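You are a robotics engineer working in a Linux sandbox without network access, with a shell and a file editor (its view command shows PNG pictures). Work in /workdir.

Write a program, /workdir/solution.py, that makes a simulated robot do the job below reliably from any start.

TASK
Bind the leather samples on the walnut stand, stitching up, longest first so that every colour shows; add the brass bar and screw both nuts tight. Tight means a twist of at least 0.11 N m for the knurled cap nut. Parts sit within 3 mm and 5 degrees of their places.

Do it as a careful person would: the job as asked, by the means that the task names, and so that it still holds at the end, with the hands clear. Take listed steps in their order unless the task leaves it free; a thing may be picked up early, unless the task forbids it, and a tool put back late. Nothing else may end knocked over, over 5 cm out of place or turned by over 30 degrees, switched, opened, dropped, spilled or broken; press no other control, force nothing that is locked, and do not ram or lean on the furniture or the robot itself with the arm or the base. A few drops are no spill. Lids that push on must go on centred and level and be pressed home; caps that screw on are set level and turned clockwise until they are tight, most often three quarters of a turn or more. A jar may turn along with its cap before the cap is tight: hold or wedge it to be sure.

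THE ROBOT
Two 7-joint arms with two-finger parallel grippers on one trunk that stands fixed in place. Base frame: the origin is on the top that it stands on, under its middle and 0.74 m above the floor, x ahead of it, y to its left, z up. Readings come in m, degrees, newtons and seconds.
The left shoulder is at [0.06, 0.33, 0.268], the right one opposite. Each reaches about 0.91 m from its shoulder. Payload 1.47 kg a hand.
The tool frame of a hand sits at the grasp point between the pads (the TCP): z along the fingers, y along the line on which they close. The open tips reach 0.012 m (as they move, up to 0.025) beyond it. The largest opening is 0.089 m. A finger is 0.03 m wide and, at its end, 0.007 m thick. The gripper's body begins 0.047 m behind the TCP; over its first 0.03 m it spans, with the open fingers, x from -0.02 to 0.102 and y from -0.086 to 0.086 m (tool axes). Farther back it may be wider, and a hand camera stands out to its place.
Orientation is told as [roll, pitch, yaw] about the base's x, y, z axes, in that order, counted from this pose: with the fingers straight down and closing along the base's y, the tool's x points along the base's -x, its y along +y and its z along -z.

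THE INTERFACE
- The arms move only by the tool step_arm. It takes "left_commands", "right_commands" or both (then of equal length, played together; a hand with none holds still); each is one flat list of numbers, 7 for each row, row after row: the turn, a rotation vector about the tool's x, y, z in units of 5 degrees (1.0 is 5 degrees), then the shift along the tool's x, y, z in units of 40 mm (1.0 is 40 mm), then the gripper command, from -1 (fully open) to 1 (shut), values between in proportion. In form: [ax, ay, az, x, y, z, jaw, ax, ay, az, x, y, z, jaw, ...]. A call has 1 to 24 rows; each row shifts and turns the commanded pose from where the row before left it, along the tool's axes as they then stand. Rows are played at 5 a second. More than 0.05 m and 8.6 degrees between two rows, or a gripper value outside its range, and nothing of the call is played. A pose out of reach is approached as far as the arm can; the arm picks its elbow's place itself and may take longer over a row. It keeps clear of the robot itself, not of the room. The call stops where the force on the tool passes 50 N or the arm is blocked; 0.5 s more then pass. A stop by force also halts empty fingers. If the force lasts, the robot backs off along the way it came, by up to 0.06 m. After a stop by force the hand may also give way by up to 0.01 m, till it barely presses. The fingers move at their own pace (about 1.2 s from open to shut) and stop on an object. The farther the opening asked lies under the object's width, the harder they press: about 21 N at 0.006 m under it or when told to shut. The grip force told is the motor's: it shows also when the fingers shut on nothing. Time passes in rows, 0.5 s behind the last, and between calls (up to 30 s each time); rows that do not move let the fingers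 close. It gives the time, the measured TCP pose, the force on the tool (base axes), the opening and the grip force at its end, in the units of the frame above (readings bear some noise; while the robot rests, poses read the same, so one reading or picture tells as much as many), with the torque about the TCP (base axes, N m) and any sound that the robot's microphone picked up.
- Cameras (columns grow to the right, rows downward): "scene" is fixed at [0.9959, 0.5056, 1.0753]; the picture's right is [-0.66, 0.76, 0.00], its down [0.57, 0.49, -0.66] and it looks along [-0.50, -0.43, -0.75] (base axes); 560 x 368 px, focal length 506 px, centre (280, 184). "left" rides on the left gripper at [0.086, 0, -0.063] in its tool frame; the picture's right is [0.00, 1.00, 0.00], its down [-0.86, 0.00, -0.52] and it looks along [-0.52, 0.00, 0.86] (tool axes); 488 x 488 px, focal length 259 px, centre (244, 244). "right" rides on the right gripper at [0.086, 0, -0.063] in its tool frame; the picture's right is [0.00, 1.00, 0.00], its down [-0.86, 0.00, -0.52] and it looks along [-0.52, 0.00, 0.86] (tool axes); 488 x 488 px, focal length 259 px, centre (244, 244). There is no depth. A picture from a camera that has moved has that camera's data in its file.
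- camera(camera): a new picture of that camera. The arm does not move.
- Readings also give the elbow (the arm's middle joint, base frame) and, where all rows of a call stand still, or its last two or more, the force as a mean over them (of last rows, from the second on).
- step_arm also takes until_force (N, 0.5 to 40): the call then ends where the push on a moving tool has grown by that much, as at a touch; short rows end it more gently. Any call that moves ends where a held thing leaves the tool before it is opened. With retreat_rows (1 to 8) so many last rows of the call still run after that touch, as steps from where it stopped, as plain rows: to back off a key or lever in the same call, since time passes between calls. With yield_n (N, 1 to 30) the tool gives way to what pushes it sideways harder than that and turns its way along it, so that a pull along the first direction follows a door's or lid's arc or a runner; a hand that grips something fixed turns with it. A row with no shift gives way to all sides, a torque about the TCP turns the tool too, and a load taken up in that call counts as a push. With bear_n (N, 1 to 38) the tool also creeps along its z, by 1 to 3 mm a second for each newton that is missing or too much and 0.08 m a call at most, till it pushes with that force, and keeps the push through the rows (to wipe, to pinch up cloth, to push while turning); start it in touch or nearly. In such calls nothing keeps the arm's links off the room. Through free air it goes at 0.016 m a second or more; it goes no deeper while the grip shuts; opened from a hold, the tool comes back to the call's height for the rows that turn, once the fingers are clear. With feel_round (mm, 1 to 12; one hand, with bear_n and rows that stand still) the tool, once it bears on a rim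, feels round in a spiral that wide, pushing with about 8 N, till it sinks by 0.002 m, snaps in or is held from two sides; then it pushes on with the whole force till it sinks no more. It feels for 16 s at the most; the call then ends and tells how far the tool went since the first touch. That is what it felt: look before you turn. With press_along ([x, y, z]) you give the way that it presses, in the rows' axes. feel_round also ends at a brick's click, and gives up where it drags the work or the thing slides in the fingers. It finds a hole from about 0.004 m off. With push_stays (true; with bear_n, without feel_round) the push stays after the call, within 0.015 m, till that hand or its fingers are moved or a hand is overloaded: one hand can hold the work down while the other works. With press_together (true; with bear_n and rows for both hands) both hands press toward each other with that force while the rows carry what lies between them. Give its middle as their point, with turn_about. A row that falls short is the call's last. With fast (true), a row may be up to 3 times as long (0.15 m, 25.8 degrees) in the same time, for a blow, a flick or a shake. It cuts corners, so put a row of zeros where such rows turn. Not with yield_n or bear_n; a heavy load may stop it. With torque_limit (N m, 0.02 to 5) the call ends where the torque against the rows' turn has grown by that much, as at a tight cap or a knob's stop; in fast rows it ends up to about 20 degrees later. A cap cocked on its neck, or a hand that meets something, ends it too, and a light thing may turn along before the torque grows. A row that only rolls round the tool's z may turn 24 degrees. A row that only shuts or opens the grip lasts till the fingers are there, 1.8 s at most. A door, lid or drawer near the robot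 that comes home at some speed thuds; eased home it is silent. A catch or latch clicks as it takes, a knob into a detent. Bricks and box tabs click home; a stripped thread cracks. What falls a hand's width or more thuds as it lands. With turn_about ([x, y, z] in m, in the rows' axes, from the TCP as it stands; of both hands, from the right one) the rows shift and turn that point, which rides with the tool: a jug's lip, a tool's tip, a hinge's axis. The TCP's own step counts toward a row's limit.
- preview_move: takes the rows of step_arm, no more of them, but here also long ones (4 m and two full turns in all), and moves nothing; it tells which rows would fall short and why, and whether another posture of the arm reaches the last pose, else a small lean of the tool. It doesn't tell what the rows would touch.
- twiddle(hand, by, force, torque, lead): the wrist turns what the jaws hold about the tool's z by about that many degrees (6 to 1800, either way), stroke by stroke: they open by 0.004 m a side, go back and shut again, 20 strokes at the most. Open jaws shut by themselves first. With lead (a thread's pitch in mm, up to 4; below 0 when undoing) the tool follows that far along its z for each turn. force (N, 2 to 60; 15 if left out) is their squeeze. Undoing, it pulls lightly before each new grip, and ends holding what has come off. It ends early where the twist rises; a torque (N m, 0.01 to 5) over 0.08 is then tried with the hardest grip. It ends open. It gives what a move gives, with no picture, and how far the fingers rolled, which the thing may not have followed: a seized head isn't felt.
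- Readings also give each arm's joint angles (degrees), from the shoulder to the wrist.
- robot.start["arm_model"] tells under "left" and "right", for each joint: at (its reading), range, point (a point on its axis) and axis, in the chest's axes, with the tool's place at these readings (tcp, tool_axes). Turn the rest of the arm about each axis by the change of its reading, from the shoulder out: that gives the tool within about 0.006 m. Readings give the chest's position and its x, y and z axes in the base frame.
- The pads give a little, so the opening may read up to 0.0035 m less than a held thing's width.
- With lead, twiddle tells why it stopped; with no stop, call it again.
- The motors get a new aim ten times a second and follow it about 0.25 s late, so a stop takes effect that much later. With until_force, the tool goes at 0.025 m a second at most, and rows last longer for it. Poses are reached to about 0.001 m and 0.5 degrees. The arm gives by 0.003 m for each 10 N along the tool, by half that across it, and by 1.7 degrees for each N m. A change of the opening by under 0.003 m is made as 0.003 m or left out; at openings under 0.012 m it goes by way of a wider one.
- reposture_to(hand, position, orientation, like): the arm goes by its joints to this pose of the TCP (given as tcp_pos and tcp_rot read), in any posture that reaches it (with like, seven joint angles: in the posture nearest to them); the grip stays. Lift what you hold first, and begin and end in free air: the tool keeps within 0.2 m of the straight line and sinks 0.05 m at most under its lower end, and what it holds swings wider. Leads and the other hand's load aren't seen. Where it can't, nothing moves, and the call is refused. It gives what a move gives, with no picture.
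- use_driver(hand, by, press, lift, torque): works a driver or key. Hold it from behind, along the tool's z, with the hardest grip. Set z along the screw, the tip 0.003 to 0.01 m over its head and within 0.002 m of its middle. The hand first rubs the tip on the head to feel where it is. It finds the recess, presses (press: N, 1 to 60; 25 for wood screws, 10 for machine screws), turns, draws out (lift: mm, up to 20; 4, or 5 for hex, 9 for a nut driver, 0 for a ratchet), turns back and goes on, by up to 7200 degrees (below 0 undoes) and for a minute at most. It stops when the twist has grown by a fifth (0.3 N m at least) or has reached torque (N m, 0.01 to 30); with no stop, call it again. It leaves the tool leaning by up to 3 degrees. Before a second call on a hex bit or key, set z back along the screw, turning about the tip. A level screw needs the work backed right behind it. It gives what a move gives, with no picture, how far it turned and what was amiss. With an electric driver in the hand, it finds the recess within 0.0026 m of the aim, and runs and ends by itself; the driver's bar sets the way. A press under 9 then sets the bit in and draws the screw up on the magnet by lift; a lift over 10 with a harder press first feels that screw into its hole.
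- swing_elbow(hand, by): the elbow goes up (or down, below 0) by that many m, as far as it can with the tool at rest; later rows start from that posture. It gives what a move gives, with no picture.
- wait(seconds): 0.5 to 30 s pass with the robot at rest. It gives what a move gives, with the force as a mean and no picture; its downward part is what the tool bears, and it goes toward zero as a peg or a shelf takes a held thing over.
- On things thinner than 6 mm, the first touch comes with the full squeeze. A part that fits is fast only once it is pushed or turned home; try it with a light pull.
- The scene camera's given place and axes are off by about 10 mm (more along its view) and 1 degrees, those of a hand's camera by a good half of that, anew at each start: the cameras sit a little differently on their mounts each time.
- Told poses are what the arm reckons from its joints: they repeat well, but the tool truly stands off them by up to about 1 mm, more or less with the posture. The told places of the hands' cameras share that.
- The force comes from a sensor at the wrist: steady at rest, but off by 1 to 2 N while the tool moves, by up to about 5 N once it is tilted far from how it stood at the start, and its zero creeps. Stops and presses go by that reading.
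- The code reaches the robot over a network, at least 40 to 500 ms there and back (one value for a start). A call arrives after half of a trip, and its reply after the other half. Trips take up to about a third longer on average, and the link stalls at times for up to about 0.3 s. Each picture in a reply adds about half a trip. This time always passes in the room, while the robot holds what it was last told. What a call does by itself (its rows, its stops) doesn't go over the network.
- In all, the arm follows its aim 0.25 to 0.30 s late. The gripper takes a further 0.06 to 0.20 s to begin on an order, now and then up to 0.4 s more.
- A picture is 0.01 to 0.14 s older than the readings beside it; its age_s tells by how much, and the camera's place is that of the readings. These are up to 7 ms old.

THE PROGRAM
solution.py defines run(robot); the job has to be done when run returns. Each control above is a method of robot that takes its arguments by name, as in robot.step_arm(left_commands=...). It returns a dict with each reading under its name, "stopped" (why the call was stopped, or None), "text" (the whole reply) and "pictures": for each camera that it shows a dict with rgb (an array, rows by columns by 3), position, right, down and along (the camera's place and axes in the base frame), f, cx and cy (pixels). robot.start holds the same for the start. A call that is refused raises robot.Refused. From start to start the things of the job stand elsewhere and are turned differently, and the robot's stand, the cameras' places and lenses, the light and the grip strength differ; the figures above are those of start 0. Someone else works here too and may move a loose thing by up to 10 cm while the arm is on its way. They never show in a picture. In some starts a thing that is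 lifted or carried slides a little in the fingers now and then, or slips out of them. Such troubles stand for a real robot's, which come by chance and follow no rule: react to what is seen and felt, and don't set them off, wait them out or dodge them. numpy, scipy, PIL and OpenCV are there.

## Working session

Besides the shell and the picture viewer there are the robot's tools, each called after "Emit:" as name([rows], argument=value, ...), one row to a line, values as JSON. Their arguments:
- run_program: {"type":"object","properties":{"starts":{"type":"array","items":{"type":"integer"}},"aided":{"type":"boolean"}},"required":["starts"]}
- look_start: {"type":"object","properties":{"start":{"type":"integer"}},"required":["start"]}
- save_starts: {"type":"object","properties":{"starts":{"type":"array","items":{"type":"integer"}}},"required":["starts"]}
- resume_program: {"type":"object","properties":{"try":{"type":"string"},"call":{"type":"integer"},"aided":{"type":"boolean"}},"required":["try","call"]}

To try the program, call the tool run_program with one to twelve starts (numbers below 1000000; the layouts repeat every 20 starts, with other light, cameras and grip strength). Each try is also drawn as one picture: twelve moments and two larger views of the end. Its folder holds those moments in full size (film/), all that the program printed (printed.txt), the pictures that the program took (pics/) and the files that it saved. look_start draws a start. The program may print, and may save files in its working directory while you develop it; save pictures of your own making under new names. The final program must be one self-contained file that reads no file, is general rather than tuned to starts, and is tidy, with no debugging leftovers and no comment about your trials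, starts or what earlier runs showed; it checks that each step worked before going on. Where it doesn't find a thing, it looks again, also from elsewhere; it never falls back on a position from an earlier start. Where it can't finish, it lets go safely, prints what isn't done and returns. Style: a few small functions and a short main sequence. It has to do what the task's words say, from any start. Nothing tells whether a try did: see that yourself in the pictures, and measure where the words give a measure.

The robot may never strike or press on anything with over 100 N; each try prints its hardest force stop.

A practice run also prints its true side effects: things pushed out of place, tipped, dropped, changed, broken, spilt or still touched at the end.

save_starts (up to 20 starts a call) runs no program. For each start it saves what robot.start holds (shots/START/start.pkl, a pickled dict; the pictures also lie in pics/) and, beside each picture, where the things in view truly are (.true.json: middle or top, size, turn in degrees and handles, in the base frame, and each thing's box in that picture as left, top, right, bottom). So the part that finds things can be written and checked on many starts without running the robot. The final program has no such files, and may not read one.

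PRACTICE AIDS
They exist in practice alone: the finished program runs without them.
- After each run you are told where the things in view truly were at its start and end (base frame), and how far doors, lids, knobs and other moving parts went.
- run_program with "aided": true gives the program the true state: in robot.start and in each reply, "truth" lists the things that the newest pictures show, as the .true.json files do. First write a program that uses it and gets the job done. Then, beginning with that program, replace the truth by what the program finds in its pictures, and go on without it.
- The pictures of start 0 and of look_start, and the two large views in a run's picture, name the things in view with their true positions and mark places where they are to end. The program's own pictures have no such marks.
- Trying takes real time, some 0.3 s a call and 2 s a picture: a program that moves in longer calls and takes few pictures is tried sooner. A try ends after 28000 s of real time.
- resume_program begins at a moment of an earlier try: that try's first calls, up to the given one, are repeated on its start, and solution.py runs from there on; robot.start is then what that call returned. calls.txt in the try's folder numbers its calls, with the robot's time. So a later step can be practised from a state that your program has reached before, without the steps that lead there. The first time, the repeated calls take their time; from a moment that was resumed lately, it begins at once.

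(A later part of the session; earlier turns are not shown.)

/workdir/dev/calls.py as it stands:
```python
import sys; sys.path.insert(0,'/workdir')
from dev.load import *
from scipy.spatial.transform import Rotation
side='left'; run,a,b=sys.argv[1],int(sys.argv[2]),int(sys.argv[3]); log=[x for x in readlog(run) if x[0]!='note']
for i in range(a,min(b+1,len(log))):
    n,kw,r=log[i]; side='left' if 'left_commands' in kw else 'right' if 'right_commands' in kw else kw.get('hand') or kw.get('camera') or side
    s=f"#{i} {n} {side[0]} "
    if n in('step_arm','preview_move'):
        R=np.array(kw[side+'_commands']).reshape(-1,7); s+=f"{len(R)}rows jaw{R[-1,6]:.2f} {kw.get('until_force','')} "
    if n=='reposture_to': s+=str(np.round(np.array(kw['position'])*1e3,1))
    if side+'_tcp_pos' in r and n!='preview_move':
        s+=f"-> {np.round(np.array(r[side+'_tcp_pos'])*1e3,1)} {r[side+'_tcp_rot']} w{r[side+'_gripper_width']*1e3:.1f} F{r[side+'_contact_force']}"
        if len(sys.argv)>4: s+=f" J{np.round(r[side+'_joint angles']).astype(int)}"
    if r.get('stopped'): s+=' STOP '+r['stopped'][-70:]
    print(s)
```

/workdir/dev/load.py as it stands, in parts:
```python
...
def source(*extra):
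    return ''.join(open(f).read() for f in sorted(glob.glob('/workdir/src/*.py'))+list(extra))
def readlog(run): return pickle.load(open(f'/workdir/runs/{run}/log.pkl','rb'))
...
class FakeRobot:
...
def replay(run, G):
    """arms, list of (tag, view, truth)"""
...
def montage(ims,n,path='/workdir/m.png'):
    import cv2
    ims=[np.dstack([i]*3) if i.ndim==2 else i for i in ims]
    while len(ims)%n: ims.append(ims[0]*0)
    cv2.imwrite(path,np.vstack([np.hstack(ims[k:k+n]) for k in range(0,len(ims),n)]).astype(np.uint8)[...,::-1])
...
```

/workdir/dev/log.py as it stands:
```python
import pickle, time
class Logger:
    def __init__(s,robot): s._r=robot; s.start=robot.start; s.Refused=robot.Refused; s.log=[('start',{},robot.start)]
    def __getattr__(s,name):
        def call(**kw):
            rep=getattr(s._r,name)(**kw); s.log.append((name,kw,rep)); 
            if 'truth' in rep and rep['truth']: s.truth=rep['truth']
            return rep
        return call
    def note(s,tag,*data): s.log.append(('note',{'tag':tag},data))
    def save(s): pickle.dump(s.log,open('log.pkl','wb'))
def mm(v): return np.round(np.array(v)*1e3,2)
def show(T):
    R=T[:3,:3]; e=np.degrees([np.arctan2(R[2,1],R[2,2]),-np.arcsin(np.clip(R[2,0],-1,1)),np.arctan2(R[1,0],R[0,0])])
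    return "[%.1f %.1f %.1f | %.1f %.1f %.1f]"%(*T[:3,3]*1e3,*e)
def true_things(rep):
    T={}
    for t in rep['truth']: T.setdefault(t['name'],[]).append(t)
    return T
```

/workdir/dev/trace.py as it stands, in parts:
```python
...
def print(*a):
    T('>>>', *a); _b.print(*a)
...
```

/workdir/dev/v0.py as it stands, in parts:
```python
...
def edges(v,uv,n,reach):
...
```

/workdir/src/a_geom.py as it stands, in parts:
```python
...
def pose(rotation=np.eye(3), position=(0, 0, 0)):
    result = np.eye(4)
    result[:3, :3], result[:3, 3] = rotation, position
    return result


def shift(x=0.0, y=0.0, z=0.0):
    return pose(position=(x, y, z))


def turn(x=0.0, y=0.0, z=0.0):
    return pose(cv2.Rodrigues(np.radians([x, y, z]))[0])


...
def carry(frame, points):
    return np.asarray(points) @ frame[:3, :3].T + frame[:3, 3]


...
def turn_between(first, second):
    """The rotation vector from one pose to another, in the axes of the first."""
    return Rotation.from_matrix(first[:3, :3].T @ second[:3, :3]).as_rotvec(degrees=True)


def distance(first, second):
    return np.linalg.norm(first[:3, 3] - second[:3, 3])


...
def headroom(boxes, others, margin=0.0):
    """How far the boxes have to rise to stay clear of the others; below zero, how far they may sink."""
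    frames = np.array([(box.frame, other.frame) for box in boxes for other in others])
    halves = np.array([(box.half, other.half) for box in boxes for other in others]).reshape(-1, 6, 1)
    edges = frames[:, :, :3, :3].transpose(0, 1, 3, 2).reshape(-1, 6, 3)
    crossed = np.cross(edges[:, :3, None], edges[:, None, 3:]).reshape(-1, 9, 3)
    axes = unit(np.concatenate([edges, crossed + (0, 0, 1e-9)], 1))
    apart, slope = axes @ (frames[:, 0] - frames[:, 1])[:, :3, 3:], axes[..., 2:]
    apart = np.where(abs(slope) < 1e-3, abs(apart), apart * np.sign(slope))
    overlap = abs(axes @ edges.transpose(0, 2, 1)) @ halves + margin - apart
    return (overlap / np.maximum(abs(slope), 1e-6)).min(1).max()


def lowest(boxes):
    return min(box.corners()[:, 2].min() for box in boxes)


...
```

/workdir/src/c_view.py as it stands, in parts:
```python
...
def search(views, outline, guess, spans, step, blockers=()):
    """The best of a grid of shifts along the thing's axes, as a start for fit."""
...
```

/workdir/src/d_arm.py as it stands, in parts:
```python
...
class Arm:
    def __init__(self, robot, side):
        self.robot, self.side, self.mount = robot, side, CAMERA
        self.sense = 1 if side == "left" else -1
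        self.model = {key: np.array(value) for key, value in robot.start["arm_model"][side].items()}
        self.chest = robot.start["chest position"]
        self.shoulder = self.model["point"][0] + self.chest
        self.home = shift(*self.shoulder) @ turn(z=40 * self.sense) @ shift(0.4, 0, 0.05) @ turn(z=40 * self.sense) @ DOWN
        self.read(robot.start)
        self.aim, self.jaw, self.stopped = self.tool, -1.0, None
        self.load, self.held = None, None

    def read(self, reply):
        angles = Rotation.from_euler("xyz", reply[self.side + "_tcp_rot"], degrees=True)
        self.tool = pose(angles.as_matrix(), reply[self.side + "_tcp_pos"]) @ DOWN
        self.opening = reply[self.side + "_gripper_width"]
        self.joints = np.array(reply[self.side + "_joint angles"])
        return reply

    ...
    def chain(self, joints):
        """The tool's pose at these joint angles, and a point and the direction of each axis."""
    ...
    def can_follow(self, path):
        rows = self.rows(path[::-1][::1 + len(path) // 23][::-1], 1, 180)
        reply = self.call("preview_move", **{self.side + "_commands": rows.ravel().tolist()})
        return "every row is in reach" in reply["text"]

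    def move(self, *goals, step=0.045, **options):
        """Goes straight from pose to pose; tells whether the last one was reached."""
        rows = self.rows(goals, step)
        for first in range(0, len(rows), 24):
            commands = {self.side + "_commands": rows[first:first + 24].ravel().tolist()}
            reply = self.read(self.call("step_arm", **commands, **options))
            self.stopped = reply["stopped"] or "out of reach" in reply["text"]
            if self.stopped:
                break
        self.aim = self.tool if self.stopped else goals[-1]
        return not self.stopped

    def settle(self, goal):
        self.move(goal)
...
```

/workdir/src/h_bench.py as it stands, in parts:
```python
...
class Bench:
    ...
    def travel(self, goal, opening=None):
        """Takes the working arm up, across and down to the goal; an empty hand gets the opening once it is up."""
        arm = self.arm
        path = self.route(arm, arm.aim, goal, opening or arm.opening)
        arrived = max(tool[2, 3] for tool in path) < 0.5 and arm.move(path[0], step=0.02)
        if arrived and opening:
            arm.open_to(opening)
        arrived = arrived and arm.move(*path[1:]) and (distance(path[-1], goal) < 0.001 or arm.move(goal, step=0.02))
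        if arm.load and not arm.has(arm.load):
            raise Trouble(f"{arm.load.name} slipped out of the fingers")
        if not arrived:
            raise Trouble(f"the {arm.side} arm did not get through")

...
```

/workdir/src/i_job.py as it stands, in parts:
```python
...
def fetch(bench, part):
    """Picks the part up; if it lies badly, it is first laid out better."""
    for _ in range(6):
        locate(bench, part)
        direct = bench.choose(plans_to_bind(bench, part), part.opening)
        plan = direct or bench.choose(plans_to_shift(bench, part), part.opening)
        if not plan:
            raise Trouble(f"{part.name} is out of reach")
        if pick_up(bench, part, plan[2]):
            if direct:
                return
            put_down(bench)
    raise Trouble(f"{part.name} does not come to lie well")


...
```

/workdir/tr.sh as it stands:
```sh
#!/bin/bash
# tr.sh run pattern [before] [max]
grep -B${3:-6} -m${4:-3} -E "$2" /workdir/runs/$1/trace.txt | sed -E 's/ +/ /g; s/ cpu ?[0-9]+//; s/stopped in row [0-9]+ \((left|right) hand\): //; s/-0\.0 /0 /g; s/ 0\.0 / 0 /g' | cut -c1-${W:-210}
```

```bash
cd /workdir; python - <<'E'
p='src/a_geom.py'; s=open(p).read()
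a=s.index("    apart, slope = axes @"); b=s.index("def lowest")
s=s[:a]+'''    apart, slope = axes @ (frames[:, 0] - frames[:, 1])[:, :3, 3:], axes[..., 2:] + 1e-12
    reach = abs(axes @ edges.transpose(0, 2, 1)) @ halves + margin
    enter, leave = np.sort([(-reach - apart) / slope, (reach - apart) / slope], axis=0)
    return np.where(enter.max(1) < leave.min(1), leave.min(1), -1).max()


'''+s[b:]
open(p,'w').write(s)
p='src/d_arm.py'; s=open(p).read()
s=s.replace('''        self.aim = self.tool if self.stopped else goals[-1]
        return''','''        self.aim = self.tool if self.stopped else goals[-1]
        if distance(self.aim, self.tool) > 0.0015:
            self.aim = pose(self.aim[:3, :3], self.tool[:3, 3])
        return''')
open(p,'w').write(s)
p='src/h_bench.py'; s=open(p).read()
s=s.replace("(distance(path[-1], goal) < 0.001 or","(distance(arm.aim, goal) < 0.001 or")
open(p,'w').write(s)
E
W=260 ./tr.sh 019_start8 "did not get through" 4 3;  W=260 ./tr.sh 019_start14 "did not get through" 3 2; W=260 ./tr.sh 019_start19 "refused" 4 1
```

```text
[ 524.7 #384] fit_bar -> ([89.4 164.0 7.8 | 0 0 139.1], 0.725)
[ 524.7 #384] locate -> None the bar @[89.4 164.0 8.0 | 0 0 139.1]
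[ 524.7 #385] choose 6 -> right 0.00 [89.4 164.0 23.6 | 180.0 0 139.1] [222.6 48.7 91.8 | -180.0 0 177.4]
[ 529.6 #387] stopped right True [89.1 163.4 52.9 | 179.9 0.2 136.0] goal [89.4 164.0 53.7 | 180.0 0 139.1]
[ 529.6 #387] >>> Trouble: the right arm did not get through.
--
[ 667.1 #488] fit_bar -> ([89.4 164.2 8.0 | 0 0 139.0], 0.826)
[ 667.1 #488] locate -> None the bar @[89.4 164.2 8.0 | 0 0 139.0]
[ 667.1 #489] choose 6 -> right 0.00 [89.4 164.2 23.6 | -180.0 0 -41.0] [223.1 48.5 91.8 | -180.0 0 177.3]
[ 674.4 #491] stopped right True [91.5 164.8 54.5 | 179.8 -0.1 -36.3] goal [89.4 164.2 53.7 | -180.0 0 -41.0]
[ 674.4 #491] >>> Trouble: the right arm did not get through.
--
[ 863.5 #619] fit_bar -> ([90.8 166.0 7.9 | 0 0 139.0], 0.741)
[ 863.5 #619] locate -> None the bar @[90.8 166.0 8.0 | 0 0 139.0]
[ 863.5 #621] choose 6 -> right 0.00 [90.8 166.0 23.6 | -180.0 0 -41.0] [237.1 44.0 91.8 | 180.0 0 177.3]
[ 868.7 #623] stopped right True [88.4 165.8 54.3 | -179.7 0.1 -35.0] goal [90.8 166.0 53.7 | 180.0 0 -41.0]
[ 868.7 #623] >>> Trouble: the right arm did not get through.
[ 828.5 #581] park left
[ 835.2 #584] choose 176 -> right 1.32 [218.4 354.1 54.4 | 180.0 0 90.0]
[ 847.1 #587] stopped right True [221.3 352.2 61.5 | 179.8 0.2 89.9] goal [218.4 354.1 60.0 | 180.0 0 90.0]
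[ 847.1 #587] >>> Trouble: the right arm did not get through.
--
[1097.1 #769] park left
[1100.5 #772] choose 73 -> right 1.32 [216.6 355.4 54.4 | 180.0 0 90.0]
[1112.5 #775] stopped right True [220.6 353.5 61.3 | -179.9 -0.1 90.2] goal [216.6 355.4 60.0 | 180.0 0 90.0]
[1112.5 #775] >>> Trouble: the right arm did not get through.
[ 242.6 #178] stitching -> 13.420
[ 245.6 #180] >>> Trouble: something is in the way of the fingers at sample 5.
[ 245.6 #180] let_go .
[ 247.9 #182] park left
[ 249.1 #183] >>> Trouble: reposture_to was refused: it found no way there; nothing moved.
```

```bash
cd /workdir; grep -n -E "Trouble|fasten|use twi|find_stand|survey ->" runs/019_start3/trace.txt | sed -E 's/ +/ /g; s/ cpu ?[0-9]+//' | cut -c1-170 | head -20; python - <<'E'
import sys; sys.path.insert(0,'/workdir')
from dev.load import *
for run in ('019_start3','019_start8','019_start2','019_start7','019_start6'):
    log=[x for x in readlog(run) if x[0]!='note']; last={}
    for i,(n,kw,r) in enumerate(log):
        for t in r.get('truth') or []:
            if 'sample stand' in t['name']:
                c=np.array(t['centre'])
                if 's' in last and np.linalg.norm(c-last['s'][0])>0.002: print(run,'stand moved between',last['s'][1],i,last['s'][0],c,t['yaw'])
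                last['s']=(c,i)
E
```

```text
10:[ 41.2 #30] find_stand -> ([180.5 58.2 -0.1 | 0.0 -0.0 -2.0], 0.788)
35:[ 79.3 #59] survey -> None
222:[ 459.9 #351] >>> Trouble: the fingers did not close on the bar.
239:[ 503.0 #383] survey -> None
274:[ 585.6 #443] fasten . the first nut
322:[ 771.0 #557] use twiddle {'by': 720, 'lead': 1.0, 'torque': 0.125} -> [179.0 39.3 110.9 | -179.6 0.7 178.0] 26.1
323:[ 823.0 #559] use twiddle {'by': 720, 'lead': 1.0, 'torque': 0.125} -> [178.2 40.3 107.6 | -179.6 0.7 177.5] 26.1
324:[ 882.5 #561] use twiddle {'by': 720, 'lead': 1.0, 'torque': 0.125} -> the twist at the wrist rose to the torque asked for [178.2 41.0 104.3 | -179.5 0.7 -122.6] 26.5
325:[ 898.5 #563] use twiddle {'by': 45, 'torque': 0.17} -> [177.9 41.0 106.4 | -179.7 1.0 -144.9] 26.5
326:[ 898.5 #563] fasten . the second nut
348:[ 948.9 #624] >>> Trouble: the second nut is not where it was.
361:[ 990.1 #656] find_stand -> ([-85.1 -70.8 3.5 | 0.0 0.0 -175.6], 0.296)
362:[ 990.1 #656] >>> Trouble: the stand is not to be seen.
373:[1029.2 #686] find_stand -> ([180.5 -186.9 0.4 | -0.0 0.0 59.6], 0.134)
374:[1029.2 #686] >>> Trouble: the stand is not to be seen.
385:[1066.9 #716] find_stand -> ([-19.9 7.0 -1.4 | 0.0 0.0 -123.8], 0.094)
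386:[1066.9 #716] >>> Trouble: the stand is not to be seen.
397:[1104.3 #746] find_stand -> (None, 0.000)
398:[1104.3 #746] >>> Trouble: the stand is not to be seen.
409:[1141.3 #776] find_stand -> ([178.1 -111.8 -0.2 | -0.0 -0.0 -18.8], 0.135)
019_start3 stand moved between 627 628 [0.244 0.056 0.044] [0.265 0.    0.044] 82.0
019_start8 stand moved between 494 495 [0.288 0.046 0.044] [0.302 0.041 0.044] 87.0
```

```bash
cd /workdir; python dev/calls.py 019_start3 621 630 j; python dev/calls.py 019_start8 489 497 j;  python dev/calls.py 019_start19 180 184 j; python - <<'E'
import sys; sys.path.insert(0,'/workdir')
from dev.load import *
log=[x for x in readlog('019_start8') if x[0]!='note']
print(log[387][2]['text'][:500]); 
log=[x for x in readlog('019_start14') if x[0]!='note']
print(log[587][2]['text'][:500]); 
E
```

```text
#621 step_arm r 2rows jaw-1.00  -> [ 71.1 144.7  59.8] [-0.1, 0.0, -119.7] w88.9 F[-1.0, -2.2, -0.5] J[ 58  19  31 127 -16  38  40]
#622 step_arm r 3rows jaw0.32  -> [ 90.1 163.6  60.3] [-0.1, 0.0, -106.3] w30.8 F[-1.2, -2.2, -0.5] J[ 55  22  32 122 -18  40  26]
#623 wait r -> [ 90.1 163.5  60.2] [-0.1, 0.1, -106.4] w30.8 F[-1.2, -2.2, -0.1] J[ 55  22  32 122 -18  40  26]
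#624 camera r 
#625 wait r -> [ 90.1 163.5  60.2] [-0.1, 0.1, -106.4] w30.8 F[-1.4, -2.3, -0.3] J[ 55  22  32 122 -18  40  26]
#626 step_arm r 1rows jaw0.04  -> [ 90.1 163.5  60.1] [-0.1, 0.1, -106.4] w42.9 F[-1.3, -2.0, -0.4] J[ 55  22  32 122 -18  40  26]
#627 step_arm r 3rows jaw0.04  -> [ 90.  163.   67.4] [-0.1, 0.1, -106.4] w42.9 F[-1.0, -2.2, -0.4] J[ 55  21  32 122 -17  41  25]
#628 reposture_to r [ 366.2 -587.1  318.1]-> [ 366.1 -586.9  318.2] [0.0, 0.1, -80.0] w42.9 F[-1.3, -2.0, -0.1] J[ -36  -15   -3  118   -1   77 -139]
#629 step_arm r 1rows jaw0.04  -> [ 366.2 -587.   318.4] [0.0, 0.1, -80.0] w42.9 F[-1.3, -2.5, -0.6] J[ -36  -15   -3  118   -1   78 -139]
#630 reposture_to r [ 366.2 -587.1  318.1]-> [ 366.2 -587.   318.4] [0.0, 0.1, -80.0] w42.9 F[-1.2, -2.1, -0.1] J[ -36  -15   -3  118   -1   78 -139]
#489 preview_move r 20rows jaw-1.00  
#490 step_arm r 1rows jaw-1.00  -> [106.9 142.1  56.8] [0.0, -0.2, -60.3] w88.8 F[0.1, 0.3, 0.9] J[ 22  37  65 124 -47  49  -3]
#491 step_arm r 23rows jaw-0.49  -> [ 91.5 164.8  54.5] [0.2, 0.1, 143.7] w66.1 F[0.2, 0.1, 1.0] J[ 52  25  36 121 -22  40 138]
#492 wait r -> [ 91.5 164.6  54.4] [0.2, 0.1, 143.8] w66.1 F[0.1, 0.1, 0.8] J[ 52  25  36 122 -22  40 138]
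#493 step_arm r 1rows jaw-0.76  -> [ 91.5 164.6  54.4] [0.2, 0.1, 143.8] w78.1 F[0.1, 0.1, 0.8] J[ 52  25  36 122 -22  40 138]
#494 step_arm r 3rows jaw-0.76  -> [ 91.6 163.7  66.3] [0.2, 0.1, 143.8] w78.1 F[0.1, 0.1, 0.8] J[ 51  23  37 122 -20  42 137]
#495 reposture_to r [ 366.4 -587.   318. ]-> [ 366.3 -587.1  317.9] [0.2, 0.0, -80.0] w78.1 F[0.1, 0.0, 1.0] J[ -36  -16   -3  118   -1   77 -139]
#496 step_arm r 1rows jaw-0.76  -> [ 366.5 -586.8  317.8] [0.2, 0.0, -80.0] w78.1 F[0.1, 0.2, 1.0] J[ -36  -16   -3  118   -1   77 -139]
#497 reposture_to r [ 366.4 -587.   318. ]-> [ 366.5 -586.8  317.8] [0.2, 0.0, -80.0] w78.1 F[0.2, 0.1, 1.0] J[ -36  -16   -3  118   -1   77 -139]
#180 step_arm l 3rows jaw-0.49 6 -> [ 207.5 -155.1   33.4] [0.2, 0.0, 4.9] w66.0 F[-0.5, -0.1, 0.0] J[ 35  31  40 118 -31  41 -81]
#181 wait l -> [ 207.8 -155.1   33.7] [0.2, 0.0, 4.9] w66.0 F[-0.5, -0.2, -0.3] J[ 35  31  40 118 -31  41 -81]
#182 step_arm l 1rows jaw-0.76  -> [ 207.8 -155.1   33.7] [0.2, 0.0, 5.4] w77.9 F[-0.6, -0.6, 0.0] J[ 35  31  40 118 -30  41 -80]
#183 step_arm l 3rows jaw-0.76  -> [ 208.1 -155.2  162.7] [0.0, 0.0, 5.4] w77.9 F[-0.4, -0.2, 0.4] J[ 26  17  50 114 -16  56 -90]
#184 wait l -> [ 208.  -155.2  162.4] [0.2, 0.0, 5.4] w77.9 F[-0.1, -0.2, 0.1] J[ 26  17  50 114 -16  56 -90]
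time: 529.6
left_tcp_pos: [0.3677, 0.5861, 0.3175]
left_tcp_rot: [0.0, 0.2, 79.8]
left_contact_force: [0.0, 0.6, 0.4]
left_ft_torque: [-0.09, -0.02, -0.01]
left_gripper_width: 0.0888
left_finger_force: 0.2
left_joint angles: [-36.6, -15.2, -2.8, 118.0, -0.6, 77.4, -139.4]
left_elbow: [0.0371, 0.3158, 0.5652]
right_tcp_pos: [0.0891, 0.1634, 0.0529]
right_tcp_rot: [0.1, -0.2, -44.0]
right_contact_force: [-0.2, -0.2, 0.7]
right_ft_torque: [0.02, -0.02, 0.0]
right_gripper_width: 0.0661
right_finger_
time: 847.1
left_tcp_pos: [0.3663, 0.5872, 0.3179]
left_tcp_rot: [0.1, 0.0, 80.1]
left_contact_force: [-0.1, 0.3, -0.1]
left_ft_torque: [-0.03, -0.03, 0.0]
left_gripper_width: 0.0889
left_finger_force: 0.1
left_joint angles: [-35.4, -15.4, -4.0, 118.0, -1.1, 77.4, -139.0]
left_elbow: [0.0359, 0.317, 0.5641]
right_tcp_pos: [0.2213, 0.3522, 0.0615]
right_tcp_rot: [0.2, -0.2, -90.1]
right_contact_force: [-0.1, 0.0, 0.6]
right_ft_torque: [-0.02, -0.03, 0.0]
right_gripper_width: 0.0889
right_finger_f
```

```bash
cd /workdir; python - <<'E'
import sys,re; sys.path.insert(0,'/workdir')
from dev.load import *
for d in sorted(glob.glob('/workdir/runs/019*')):
    run=d.split('/')[-1]; log=[x for x in readlog(run) if x[0]!='note']
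    for i,(n,kw,r) in enumerate(log):
        t=r.get('text','')
        if n=='step_arm' and ('out of reach' in t or 'short' in t):
            side='left' if 'left_commands' in kw else 'right'
            print(run[9:],i,side[0],np.round(np.array(r[side+'_tcp_pos'])*1e3).astype(int),np.round(r[side+'_tcp_rot']).astype(int),np.round(r[side+'_joint angles']).astype(int),r[side+'_elbow'],[l for l in t.split('\n') if 'reach' in l or 'short' in l][0][:230])
    P=[r['text'] for n,kw,r in log if n=='preview_move']; bad=[p for p in P if 'every row is in reach' not in p]
    print(run[9:],'previews',len(P),'bad',len(bad), bad[0][:300].replace('\n',' ') if bad and run[9:] in('start8','start5','start9') else '')
E
```

```text
0 previews 22 bad 0 
1 previews 61 bad 16 
13 previews 61 bad 7 
14 587 r [221 352  62] [  0   0 -90] [ 65  62  24  52 -23  70  -4] [0.158, -0.065, 0.362] right hand out of reach, approached as far as the arm can: row 23 (row 23: the arm would meet the other arm; short by 0.004 m and 0.0 degrees)
14 775 r [221 354  61] [  0   0 -90] [ 65  62  25  52 -23  70  -5] [0.1591, -0.065, 0.3612] right hand out of reach, approached as far as the arm can: row 23 (row 23: the arm would meet the other arm; short by 0.005 m and 0.0 degrees)
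14 previews 59 bad 3 
19 previews 42 bad 0 
2 previews 36 bad 5 
3 627 r [ 90 163  67] [   0    0 -106] [ 55  21  32 122 -17  41  25] [0.1221, -0.1931, 0.525] right hand out of reach, approached as far as the arm can: row 1 (row 1: the arm would meet the other arm; short by 0.029 m and 0.0 degrees)
3 previews 68 bad 29 
5 previews 108 bad 49 
6 previews 69 bad 0 
7 152 l [ 181 -198  115] [0 0 1] [ 37  29  45 108 -25  54 -85] [0.175, 0.1961, 0.508] left hand out of reach, approached as far as the arm can: row 2 (row 2: the arm would meet the other arm; short by 0.013 m and 0.0 degrees)
7 previews 103 bad 18 
8 387 r [ 89 163  53] [  0   0 -44] [ 50  25  38 122 -24  40 -32] [0.1402, -0.1849, 0.5161] right hand out of reach, approached as far as the arm can: row 12 (row 12: the arm would meet the other arm; short by 0.001 m and 3.0 degrees)
8 390 r [ 89 163  66] [  0   0 -44] [ 49  24  39 122 -22  42 -34] [0.1361, -0.192, 0.52] right hand out of reach, approached as far as the arm can: row 1 (row 1: the arm would meet the other arm; short by 0.025 m and 0.0 degrees)
8 491 r [ 92 165  54] [  0   0 144] [ 52  25  36 121 -22  40 138] [0.1361, -0.185, 0.5169] right hand out of reach, approached as far as the arm can: row 23 (row 23: the arm would meet the other arm; short by 0.001 m and 5.0 degrees)
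8 494 r [ 92 164  66] [  0   0 144] [ 51  23  37 122 -20  42 137] [0.132, -0.192, 0.5221] right hand out of reach, approached as far as the arm can: row 1 (row 1: the arm would meet the other arm; short by 0.024 m and 0.0 degrees)
8 560 r [ 89 164  65] [  0   0 139] [ 64  20  23 122 -12  40 137] [0.1051, -0.1889, 0.5271] right hand out of reach, approached as far as the arm can: row 2 (row 2: the arm would meet the other arm; short by 0.035 m and 0.0 degrees)
8 623 r [ 88 166  54] [  0   0 145] [ 69  21  18 122 -10  38 129] [0.0989, -0.183, 0.524] right hand out of reach, approached as far as the arm can: row 11 (row 11: the arm would meet the other arm; short by 0.002 m and 6.0 degrees)
8 626 r [ 88 165  54] [  0   0 145] [ 69  21  18 122 -10  38 129] [0.0989, -0.183, 0.524] right hand out of reach, approached as far as the arm can: row 1 (row 1: the arm would meet the other arm; short by 0.037 m and 0.0 degrees)
8 previews 59 bad 15 
9 428 r [186 264  99] [  0  40 -30] [ 18  54  60 102  -7  42 -82] [0.2861, -0.208, 0.419] right hand out of reach, approached as far as the arm can: row 2 (row 2: the arm would meet the other arm; short by 0.034 m and 0.0 degrees)
9 540 r [234 328 134] [ 0  0 30] [  56   54   36   59  -29   75 -122] [0.179, -0.094, 0.4051] right hand out of reach, approached as far as the arm can: row 3 (row 3: the arm would meet the other arm; short by 0.026 m and 0.0 degrees)
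9 previews 52 bad 9 
```

```bash
cd /workdir; python - <<'E'
import sys,re,collections; sys.path.insert(0,'/workdir')
from dev.load import *
exec(source('/workdir/dev/log.py'))
C=collections.Counter(); ex={}
data=[]
for d in sorted(glob.glob('/workdir/runs/019*'))+['/workdir/runs/018_start4']:
    run=d.split('/')[-1]; log=[x for x in readlog(run) if x[0]!='note']
    arms={s:Arm(FakeRobot(log[0][2]),s) for s in('left','right')}
    for i,(n,kw,r) in enumerate(log):
        if n=='preview_move':
            side='left' if 'left_commands' in kw else 'right'; a=arms[side]; t=r['text']
            why=set(re.findall(r'row \d+: ([^;]*);',t)); key=(side,tuple(sorted(why))); C[key]+=1; ex[key]=t
            T=a.tool; path=[]
            for row in np.array(kw[side+'_commands']).reshape(-1,7):
                T=T@shift(*row[3:6]*0.04)@turn(*row[:3]*5); path.append(T)
            data.append((run,i,side,a.joints,path,t))
        elif 'left_tcp_pos' in r:
            for a in arms.values(): a.read(r)
for k,v in C.items(): print(k,v,ex[k][:330].replace('\n',' ') if k[1] else '')
pickle.dump((log[0][2]['arm_model'],data),open('/tmp/prev.pkl','wb'))
m=log[0][2]['arm_model']['left']; print(np.round(m['range']).tolist()); print(np.round(np.array(m['point'])+(0,0,0.268),3).tolist(), m['at'], np.round(np.array(m['tcp'])+(0,0,.268),3))
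E
```

```text
('right', ()) 260 
('left', ()) 501 
('right', ('the arm would meet the other arm',)) 85 right hand would fall short: row 5, 6, 7, 8, 9, 10, 11, 12, 13 (row 5: the arm would meet the other arm; short by 0.005 m and 20.0 degrees; another posture of the arm reaches the last pose)
('right', ("the arm would meet the robot's body",)) 50 right hand would fall short: row 17 (row 17: the arm would meet the robot's body; short by 0.014 m and 1.0 degrees; no clear posture reaches the last pose from here)
('left', ('the arm would meet the other arm',)) 18 left hand would fall short: row 17 (row 17: the arm would meet the other arm; short by 0.028 m and 2.0 degrees; another posture of the arm reaches the last pose)
('left', ("the arm would meet the robot's body",)) 5 left hand would fall short: row 14 (row 14: the arm would meet the robot's body; short by 0.033 m and 7.0 degrees; no clear posture reaches the last pose from here)
[[-175.0, 175.0], [-116.0, 118.0], [-175.0, 175.0], [-3.0, 181.0], [-175.0, 175.0], [-95.0, 178.0], [-175.0, 175.0]]
[[0.06, 0.33, 0.268], [0.06, 0.33, 0.268], [0.006, 0.478, 0.515], [0.044, 0.451, 0.539], [0.303, 0.218, 0.578], [0.303, 0.218, 0.578], [0.356, 0.163, 0.481]] [69.82, -32.6, -30.1, 125.22, -15.75, 84.01, -134.48] [0.356 0.164 0.331]
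```

```bash
cd /workdir; cat > /tmp/r10.py <<'E'
import sys,re,collections; sys.path.insert(0,'/workdir')
from dev.load import *
exec(source('/workdir/dev/log.py'))
start=readlog('019_start0')[0][2]; arms={s:Arm(FakeRobot(start),s) for s in('left','right')}
_,data=pickle.load(open('/tmp/prev.pkl','rb'))
rows=[]
for run,i,side,joints,path,t in data:
    if run[:3]!='019': continue
    a=arms[side]; m=re.search(r'\(row (\d+): ([^;]*);',t); first=int(m.group(1)) if m else 99
    tool,points,axes=a.chain(joints); last=tool
    for k,goal in enumerate(path[:first]):
        for _ in range(6):
            rates = np.vstack([np.cross(axes, tool[:3, 3] - points).T, axes.T])
            error = np.r_[(goal - tool)[:3, 3], np.radians(tool[:3, :3] @ turn_between(tool, goal))]
            joints = joints + np.degrees(rates.T @ np.linalg.solve(rates @ rates.T + 1e-5 * np.eye(6), error))*0.7
            tool, points, axes = a.chain(joints)
        lab=0 if k+1<first else (1 if 'other' in m.group(2) else 2)
        rows.append((lab,a.sense,tool,points,joints,run,i,k))
pickle.dump(rows,open('/tmp/rows.pkl','wb'))
def d_col(P,c,top): return np.sqrt(((P[:,:2]-c)**2).sum(1)+np.maximum(P[:,2]-top,0)**2).min()
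F=[]
for lab,s,tool,points,joints,*_ in rows:
    arm=np.vstack([np.linspace(points[3],points[5],8),np.linspace(points[5],points[6],4),np.linspace(points[6],carry(tool,(0,0,-0.1)),4)])
    cam=carry(tool,[(0.086,0,-0.08),(0,0.06,-0.05),(0,-0.06,-0.05),(0,0,0)])
    o=(0.06,-0.33*s)
    F.append((lab,d_col(arm,o,0.55),d_col(cam,o,0.55),d_col(arm,(0,0),2),d_col(cam,(0,0),2),d_col(arm[8:],(0.06,0.33*s),0.3),d_col(cam,(0.06,0.33*s),0.3),tool[2,3]))
F=np.array(F); np.set_printoptions(precision=3,suppress=True,linewidth=170)
print('lab other_arm other_cam mast_arm mast_cam own_arm own_cam z')
for lab in (0,1,2): print(lab,(F[:,0]==lab).sum()); print(np.percentile(F[F[:,0]==lab,1:],[0,0.3,1,5,50,90,100] if lab==0 else [0,10,50,90,100],axis=0))
E
python /tmp/r10.py
```

```text
lab other_arm other_cam mast_arm mast_cam own_arm own_cam z
0 8993
[[0.127 0.088 0.091 0.093 0.17  0.104 0.023]
 [0.145 0.095 0.092 0.105 0.183 0.144 0.032]
 [0.158 0.1   0.095 0.111 0.196 0.192 0.036]
 [0.177 0.114 0.134 0.134 0.243 0.254 0.048]
 [0.399 0.339 0.266 0.284 0.396 0.401 0.083]
 [0.645 0.705 0.339 0.494 0.52  0.546 0.177]
 [0.771 0.883 0.514 0.668 0.637 0.712 0.319]]
1 97
[[0.116 0.069 0.093 0.121 0.421 0.437 0.029]
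 [0.124 0.085 0.11  0.134 0.426 0.439 0.037]
 [0.162 0.108 0.152 0.233 0.452 0.502 0.06 ]
 [0.171 0.125 0.206 0.378 0.617 0.672 0.068]
 [0.188 0.143 0.243 0.411 0.636 0.711 0.247]]
2 54
[[0.123 0.07  0.108 0.137 0.161 0.094 0.025]
 [0.142 0.084 0.185 0.254 0.418 0.467 0.056]
 [0.16  0.094 0.229 0.323 0.538 0.598 0.068]
 [0.182 0.12  0.267 0.382 0.595 0.645 0.071]
 [0.685 0.717 0.363 0.419 0.631 0.695 0.073]]
```

```bash
cd /workdir; W=150 ./tr.sh 019_start6 "bar does not go" 47 1 | grep -v -E "picture|hover ->" | head -22; W=170 ./tr.sh 019_start5 "bar does not go" 47 1 | grep -v -E "picture|hover ->" | head -16; W=170 ./tr.sh 019_start13 "nut does not go" 24 1 | cut -c1-150 | sed 's/the force on the tool/F/' | head -14; W=170 ./tr.sh 019_start6 "nut does not go" 26 1 | cut -c1-150 | sed 's/the force on the tool/F/' | head -16
```

```text
[ 454.2 #344] fit_bar -> ([467.2 294.7 8.4 | 0 0.0 -177.7], 0.790)
[ 454.2 #344] locate -> None the bar @[467.2 294.7 8.0 | 0 0.0 -177.7]
[ 454.2 #345] choose 2 -> left 1.08 [476.2 295.1 23.6 | 180.0 0 2.3] [155.4 65.7 91.7 | 180.0 0 179.6]
[ 459.2 #349] refit -> ([466.5 294.7 7.7 | -0.1 0.2 -177.3], 0.938)
[ 463.8 #352] pick_up -> True the bar
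[ 463.8 #352] thread . the bar
[ 473.5 #358] refit -> ([194.9 65.7 103.5 | 0.3 0.3 -0.8], 0.757)
[ 473.5 #358] refit -> ([164.1 65.4 0.7 | 0 0 -0.6], 0.818)
[ 478.0 #362] stopped left the force on the too [154.0 64.8 109.8 | -180.0 0.5 179.2] goal [154.5 65.4 105.6 | -179.9 0.4 179.3]
[ 482.5 #367] refit -> ([193.2 66.1 106.4 | 0.2 -0.5 -0.3], 0.757)
[ 482.5 #367] refit -> ([163.9 65.6 0.4 | 0 0 -0.5], 0.847)
[ 487.0 #371] stopped left the force on the too [154.7 65.3 110.0 | -179.7 -0.2 179.7] goal [154.5 65.7 105.4 | -179.9 -0.1 179.5]
[ 491.3 #376] refit -> ([193.4 65.4 105.6 | 0.3 0.4 -0.8], 0.743)
[ 491.3 #376] refit -> ([164.1 65.5 0.3 | 0 0 -0.6], 0.882)
[ 496.1 #380] stopped left the force on the too [153.8 65.4 109.9 | 180.0 0.3 179.3] goal [153.3 65.6 105.3 | -179.8 0.2 179.4]
[ 500.4 #385] refit -> ([194.0 65.7 105.4 | -0.3 -0.1 -0.8], 0.786)
[ 500.4 #385] refit -> ([164.0 65.7 0.6 | 0 0 -0.6], 0.856)
[ 505.1 #389] stopped left the force on the too [155.8 65.5 108.3 | 180.0 0 179.4] goal [155.4 65.7 105.8 | -179.9 0 179.5]
[ 509.5 #394] refit -> ([192.7 65.8 107.1 | -0.4 0.1 -0.3], 0.771)
[ 509.5 #394] refit -> ([164.0 65.2 0.5 | 0 0 -0.5], 0.897)
[ 514.2 #398] stopped left the force on the too [153.8 64.0 109.9 | -179.9 0.1 179.3] goal [153.9 64.4 105.4 | -179.9 0.1 179.5]
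[ 518.5 #403] refit -> ([193.6 65.0 106.0 | 0.1 -0.2 -0.8], 0.786)
[ 512.3 #406] fit_bar -> ([92.7 124.8 7.7 | 0 0.0 174.8], 0.903)
[ 512.3 #406] locate -> None the bar @[92.7 124.8 8.0 | 0 0.0 174.8]
[ 512.3 #407] choose 6 -> right 0.00 [92.7 124.8 23.6 | 180.0 0 -5.2] [216.3 65.4 91.6 | 180.0 0 177.4]
[ 517.3 #412] refit -> ([92.7 124.8 7.7 | 0 0.1 175.0], 0.938)
[ 521.7 #415] pick_up -> True the bar
[ 521.7 #415] thread . the bar
[ 531.3 #421] refit -> ([245.8 64.2 100.4 | 0.4 1.4 -2.9], 0.779)
[ 531.3 #421] refit -> ([216.0 65.6 -0.1 | 0 0 -2.6], 0.911)
[ 536.0 #425] stopped right the force on the to [216.8 65.5 109.9 | -179.7 1.3 177.4] goal [216.4 65.6 108.3 | -179.8 1.3 177.5]
[ 539.9 #430] refit -> ([245.9 64.6 105.2 | 0.1 -3.5 -2.9], 0.757)
[ 539.9 #430] refit -> ([216.3 65.7 0 | 0 0 -2.6], 0.924)
[ 544.2 #434] stopped right the force on the to [217.2 66.3 113.6 | -179.7 -2.2 177.8] goal [217.5 65.7 108.4 | -179.8 -2.2 177.6]
[ 548.2 #439] refit -> ([246.5 63.4 105.4 | 0.4 4.3 -2.9], 0.771)
[ 548.2 #439] refit -> ([216.0 65.4 0.1 | 0 0 -2.7], 0.858)
[ 552.5 #443] stopped right the force on the to [214.9 66.1 113.3 | -179.9 1.6 177.7] goal [214.8 65.6 108.7 | -179.8 1.7 177.6]
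[ 556.5 #448] refit -> ([245.6 63.6 105.8 | -0.4 0.4 -3.1], 0.843)
[1027.5 #622] picture 77 left [279.9 -68.9 67.8 | 179.8 0 -90.1]
[1027.5 #622] fit_nut -> ([280.2 -68.7 8.9 | 0 0 0.0], 0.462)
[1027.5 #622] fit_nut -> ([280.2 -68.4 8.5 | 0 0 0.0], 0.509)
[1042.0 #630] pick_up -> True the second nut
[1042.0 #630] start_nut . the second nut
[1047.6 #635] picture 78 left [288.3 81.4 135.0 | 179.5 -0.2 176.6]
[1047.6 #635] refit -> ([258.6 66.1 -0.1 | 0 0 -4.0], 0.862)
[1047.6 #635] hover -> [260.1 84.0 105.8 | 179.9 -0.2 176.1]
[1053.0 #639] stopped left the force on the too [259.4 87.5 117.3 | 180.0 0 175.9] goal [260.3 87.5 107.9 | 179.9 -0.2 176.1]
[1058.5 #644] stopped left the force on the too [260.7 83.8 117.3 | 179.6 -0.2 176.4] goal [260.1 84.0 104.3 | 179.9 -0.2 176.1]
[1064.1 #649] stopped left the force on the too [260.9 83.8 117.3 | -179.7 -0.4 175.9] goal [261.2 84.0 104.3 | 179.9 -0.2 176.1]
[1069.7 #654] stopped left the force on the too [259.0 84.0 117.3 | 179.6 -0.2 176.4] goal [259.0 84.1 104.3 | 179.9 -0.2 176.1]
[1075.2 #659] stopped left the force on the too [260.9 83.1 117.1 | 180.0 0.1 175.9] goal [260.6 83.1 104.3 | 179.9 -0.2 176.1]
[1080.9 #664] stopped left the force on the too [260.8 85.4 117.1 | 179.9 -0.6 175.9] goal [260.7 85.0 104.3 | 179.9 -0.2 176.1]
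[1131.0 #743] locate -> None the second nut @[248.3 302.6 8.5 | 0 0 0.0]
[1131.0 #744] choose 40 -> right 0.00 [248.3 302.6 38.2 | 180.0 0 120.0] [248.3 302.6 38.2 | 180.0 0 -150.0] [166.4 83.6 106.0 | -180.0 0 179.5]
[1135.3 #748] picture 99 right [247.8 302.2 68.1 | 179.8 -0.2 120.0]
[1135.3 #748] fit_nut -> ([248.4 302.9 8.8 | 0 0 0.0], 0.423)
[1135.3 #748] fit_nut -> ([248.3 302.9 8.5 | 0 0 0.0], 0.492)
[1148.9 #756] pick_up -> True the second nut
[1148.9 #756] start_nut . the second nut
[1154.5 #761] picture 100 right [197.1 83.5 135.2 | -179.8 0.5 179.6]
[1154.5 #761] refit -> ([167.7 66.5 0.1 | 0 0 -0.7], 0.786)
[1154.5 #761] hover -> [168.1 84.5 105.9 | -180.0 0.3 179.3]
[1159.3 #765] stopped right the force on the to [168.2 88.1 117.2 | -179.8 0.5 179.5] goal [168.1 88.0 108.0 | -180.0 0.3 179.3]
[1164.3 #770] stopped right the force on the to [167.9 84.9 117.4 | 179.6 0 179.0] goal [168.1 84.5 104.2 | -180.0 0.3 179.3]
[1169.3 #775] stopped right the force on the to [169.7 84.6 117.3 | -179.9 0.5 179.5] goal [169.2 84.5 104.2 | -180.0 0.3 179.3]
[1174.3 #780] stopped right the force on the to [167.1 84.6 117.1 | -179.9 0 179.0] goal [167.0 84.5 104.2 | -180.0 0.3 179.3]
[1179.4 #785] stopped right the force on the to [169.0 83.5 117.1 | -179.8 0.5 179.5] goal [168.6 83.5 104.2 | -180.0 0.3 179.3]
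[1184.8 #790] stopped right the force on the to [168.5 85.5 117.0 | 179.8 0.2 179.2] goal [168.7 85.4 104.2 | -180.0 0.3 179.3]
```

```bash
cd /workdir; cat > dev/stats.py <<'E'
import sys,re,glob
for d in sorted(glob.glob(f'/workdir/runs/{sys.argv[1]}*')):
    out=[]; cur=None
    for l in open(d+'/trace.txt'):
        if re.search(r'\] (thread|start_nut) ',l): cur=[l.split('. ')[-1].strip().replace('sample ','').replace('the ','')[:3],0,'nut' in l]; out.append(cur)
        elif cur and not cur[2] and 'hover ->' in l: cur[1]+=1
        elif cur and cur[2] and 'stopped' in l: cur[1]+=1
        elif re.search(r'\] (tighten|let_go|bind)',l): cur=None
    print(d.split('_')[-1].ljust(8),' '.join(f"{a}:{b-n}" for a,b,n in out if b-n!=1 or a in('bar','fir','sec')), '| n',len(out))
E
python dev/stats.py 019; cat > /tmp/r11.py <<'E'
import sys,pickle; sys.path.insert(0,'/workdir')
from dev.load import *
exec(source('/workdir/dev/log.py'))
ims=[]
for run,calls in (('019_start6',(358,761)),('019_start13',(635,)),('019_start5',(430,))):
    log=readlog(run); idx=[i for i,x in enumerate(log) if x[0]!='note']
    arms,V=replay(run,globals())
    for c in calls:
        v=next(v for _,v,_ in V if v.index==idx[c]); ims.append(cv2.resize(v.rgb[70:370,94:394],None,fx=2.1,fy=2.1,interpolation=cv2.INTER_CUBIC))
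montage(ims,2)
E
python /tmp/r11.py
```

```text
start0   5:0 | n 5
start1   bar:1 fir:1 sec:1 | n 13
start13  10:2 bar:1 fir:3 sec:15 sec:1 | n 14
start14   | n 10
start19   | n 10
start2   bar:4 fir:1 sec:1 | n 13
start3   bar:3 fir:10 | n 12
start5   5:2 bar:8 bar:8 bar:0 bar:4 fir:1 sec:6 | n 16
start6   bar:8 bar:1 fir:3 sec:15 sec:1 | n 15
start7   6:2 bar:0 bar:4 fir:3 sec:1 | n 14
start8   bar:0 | n 11
start9    | n 10
```

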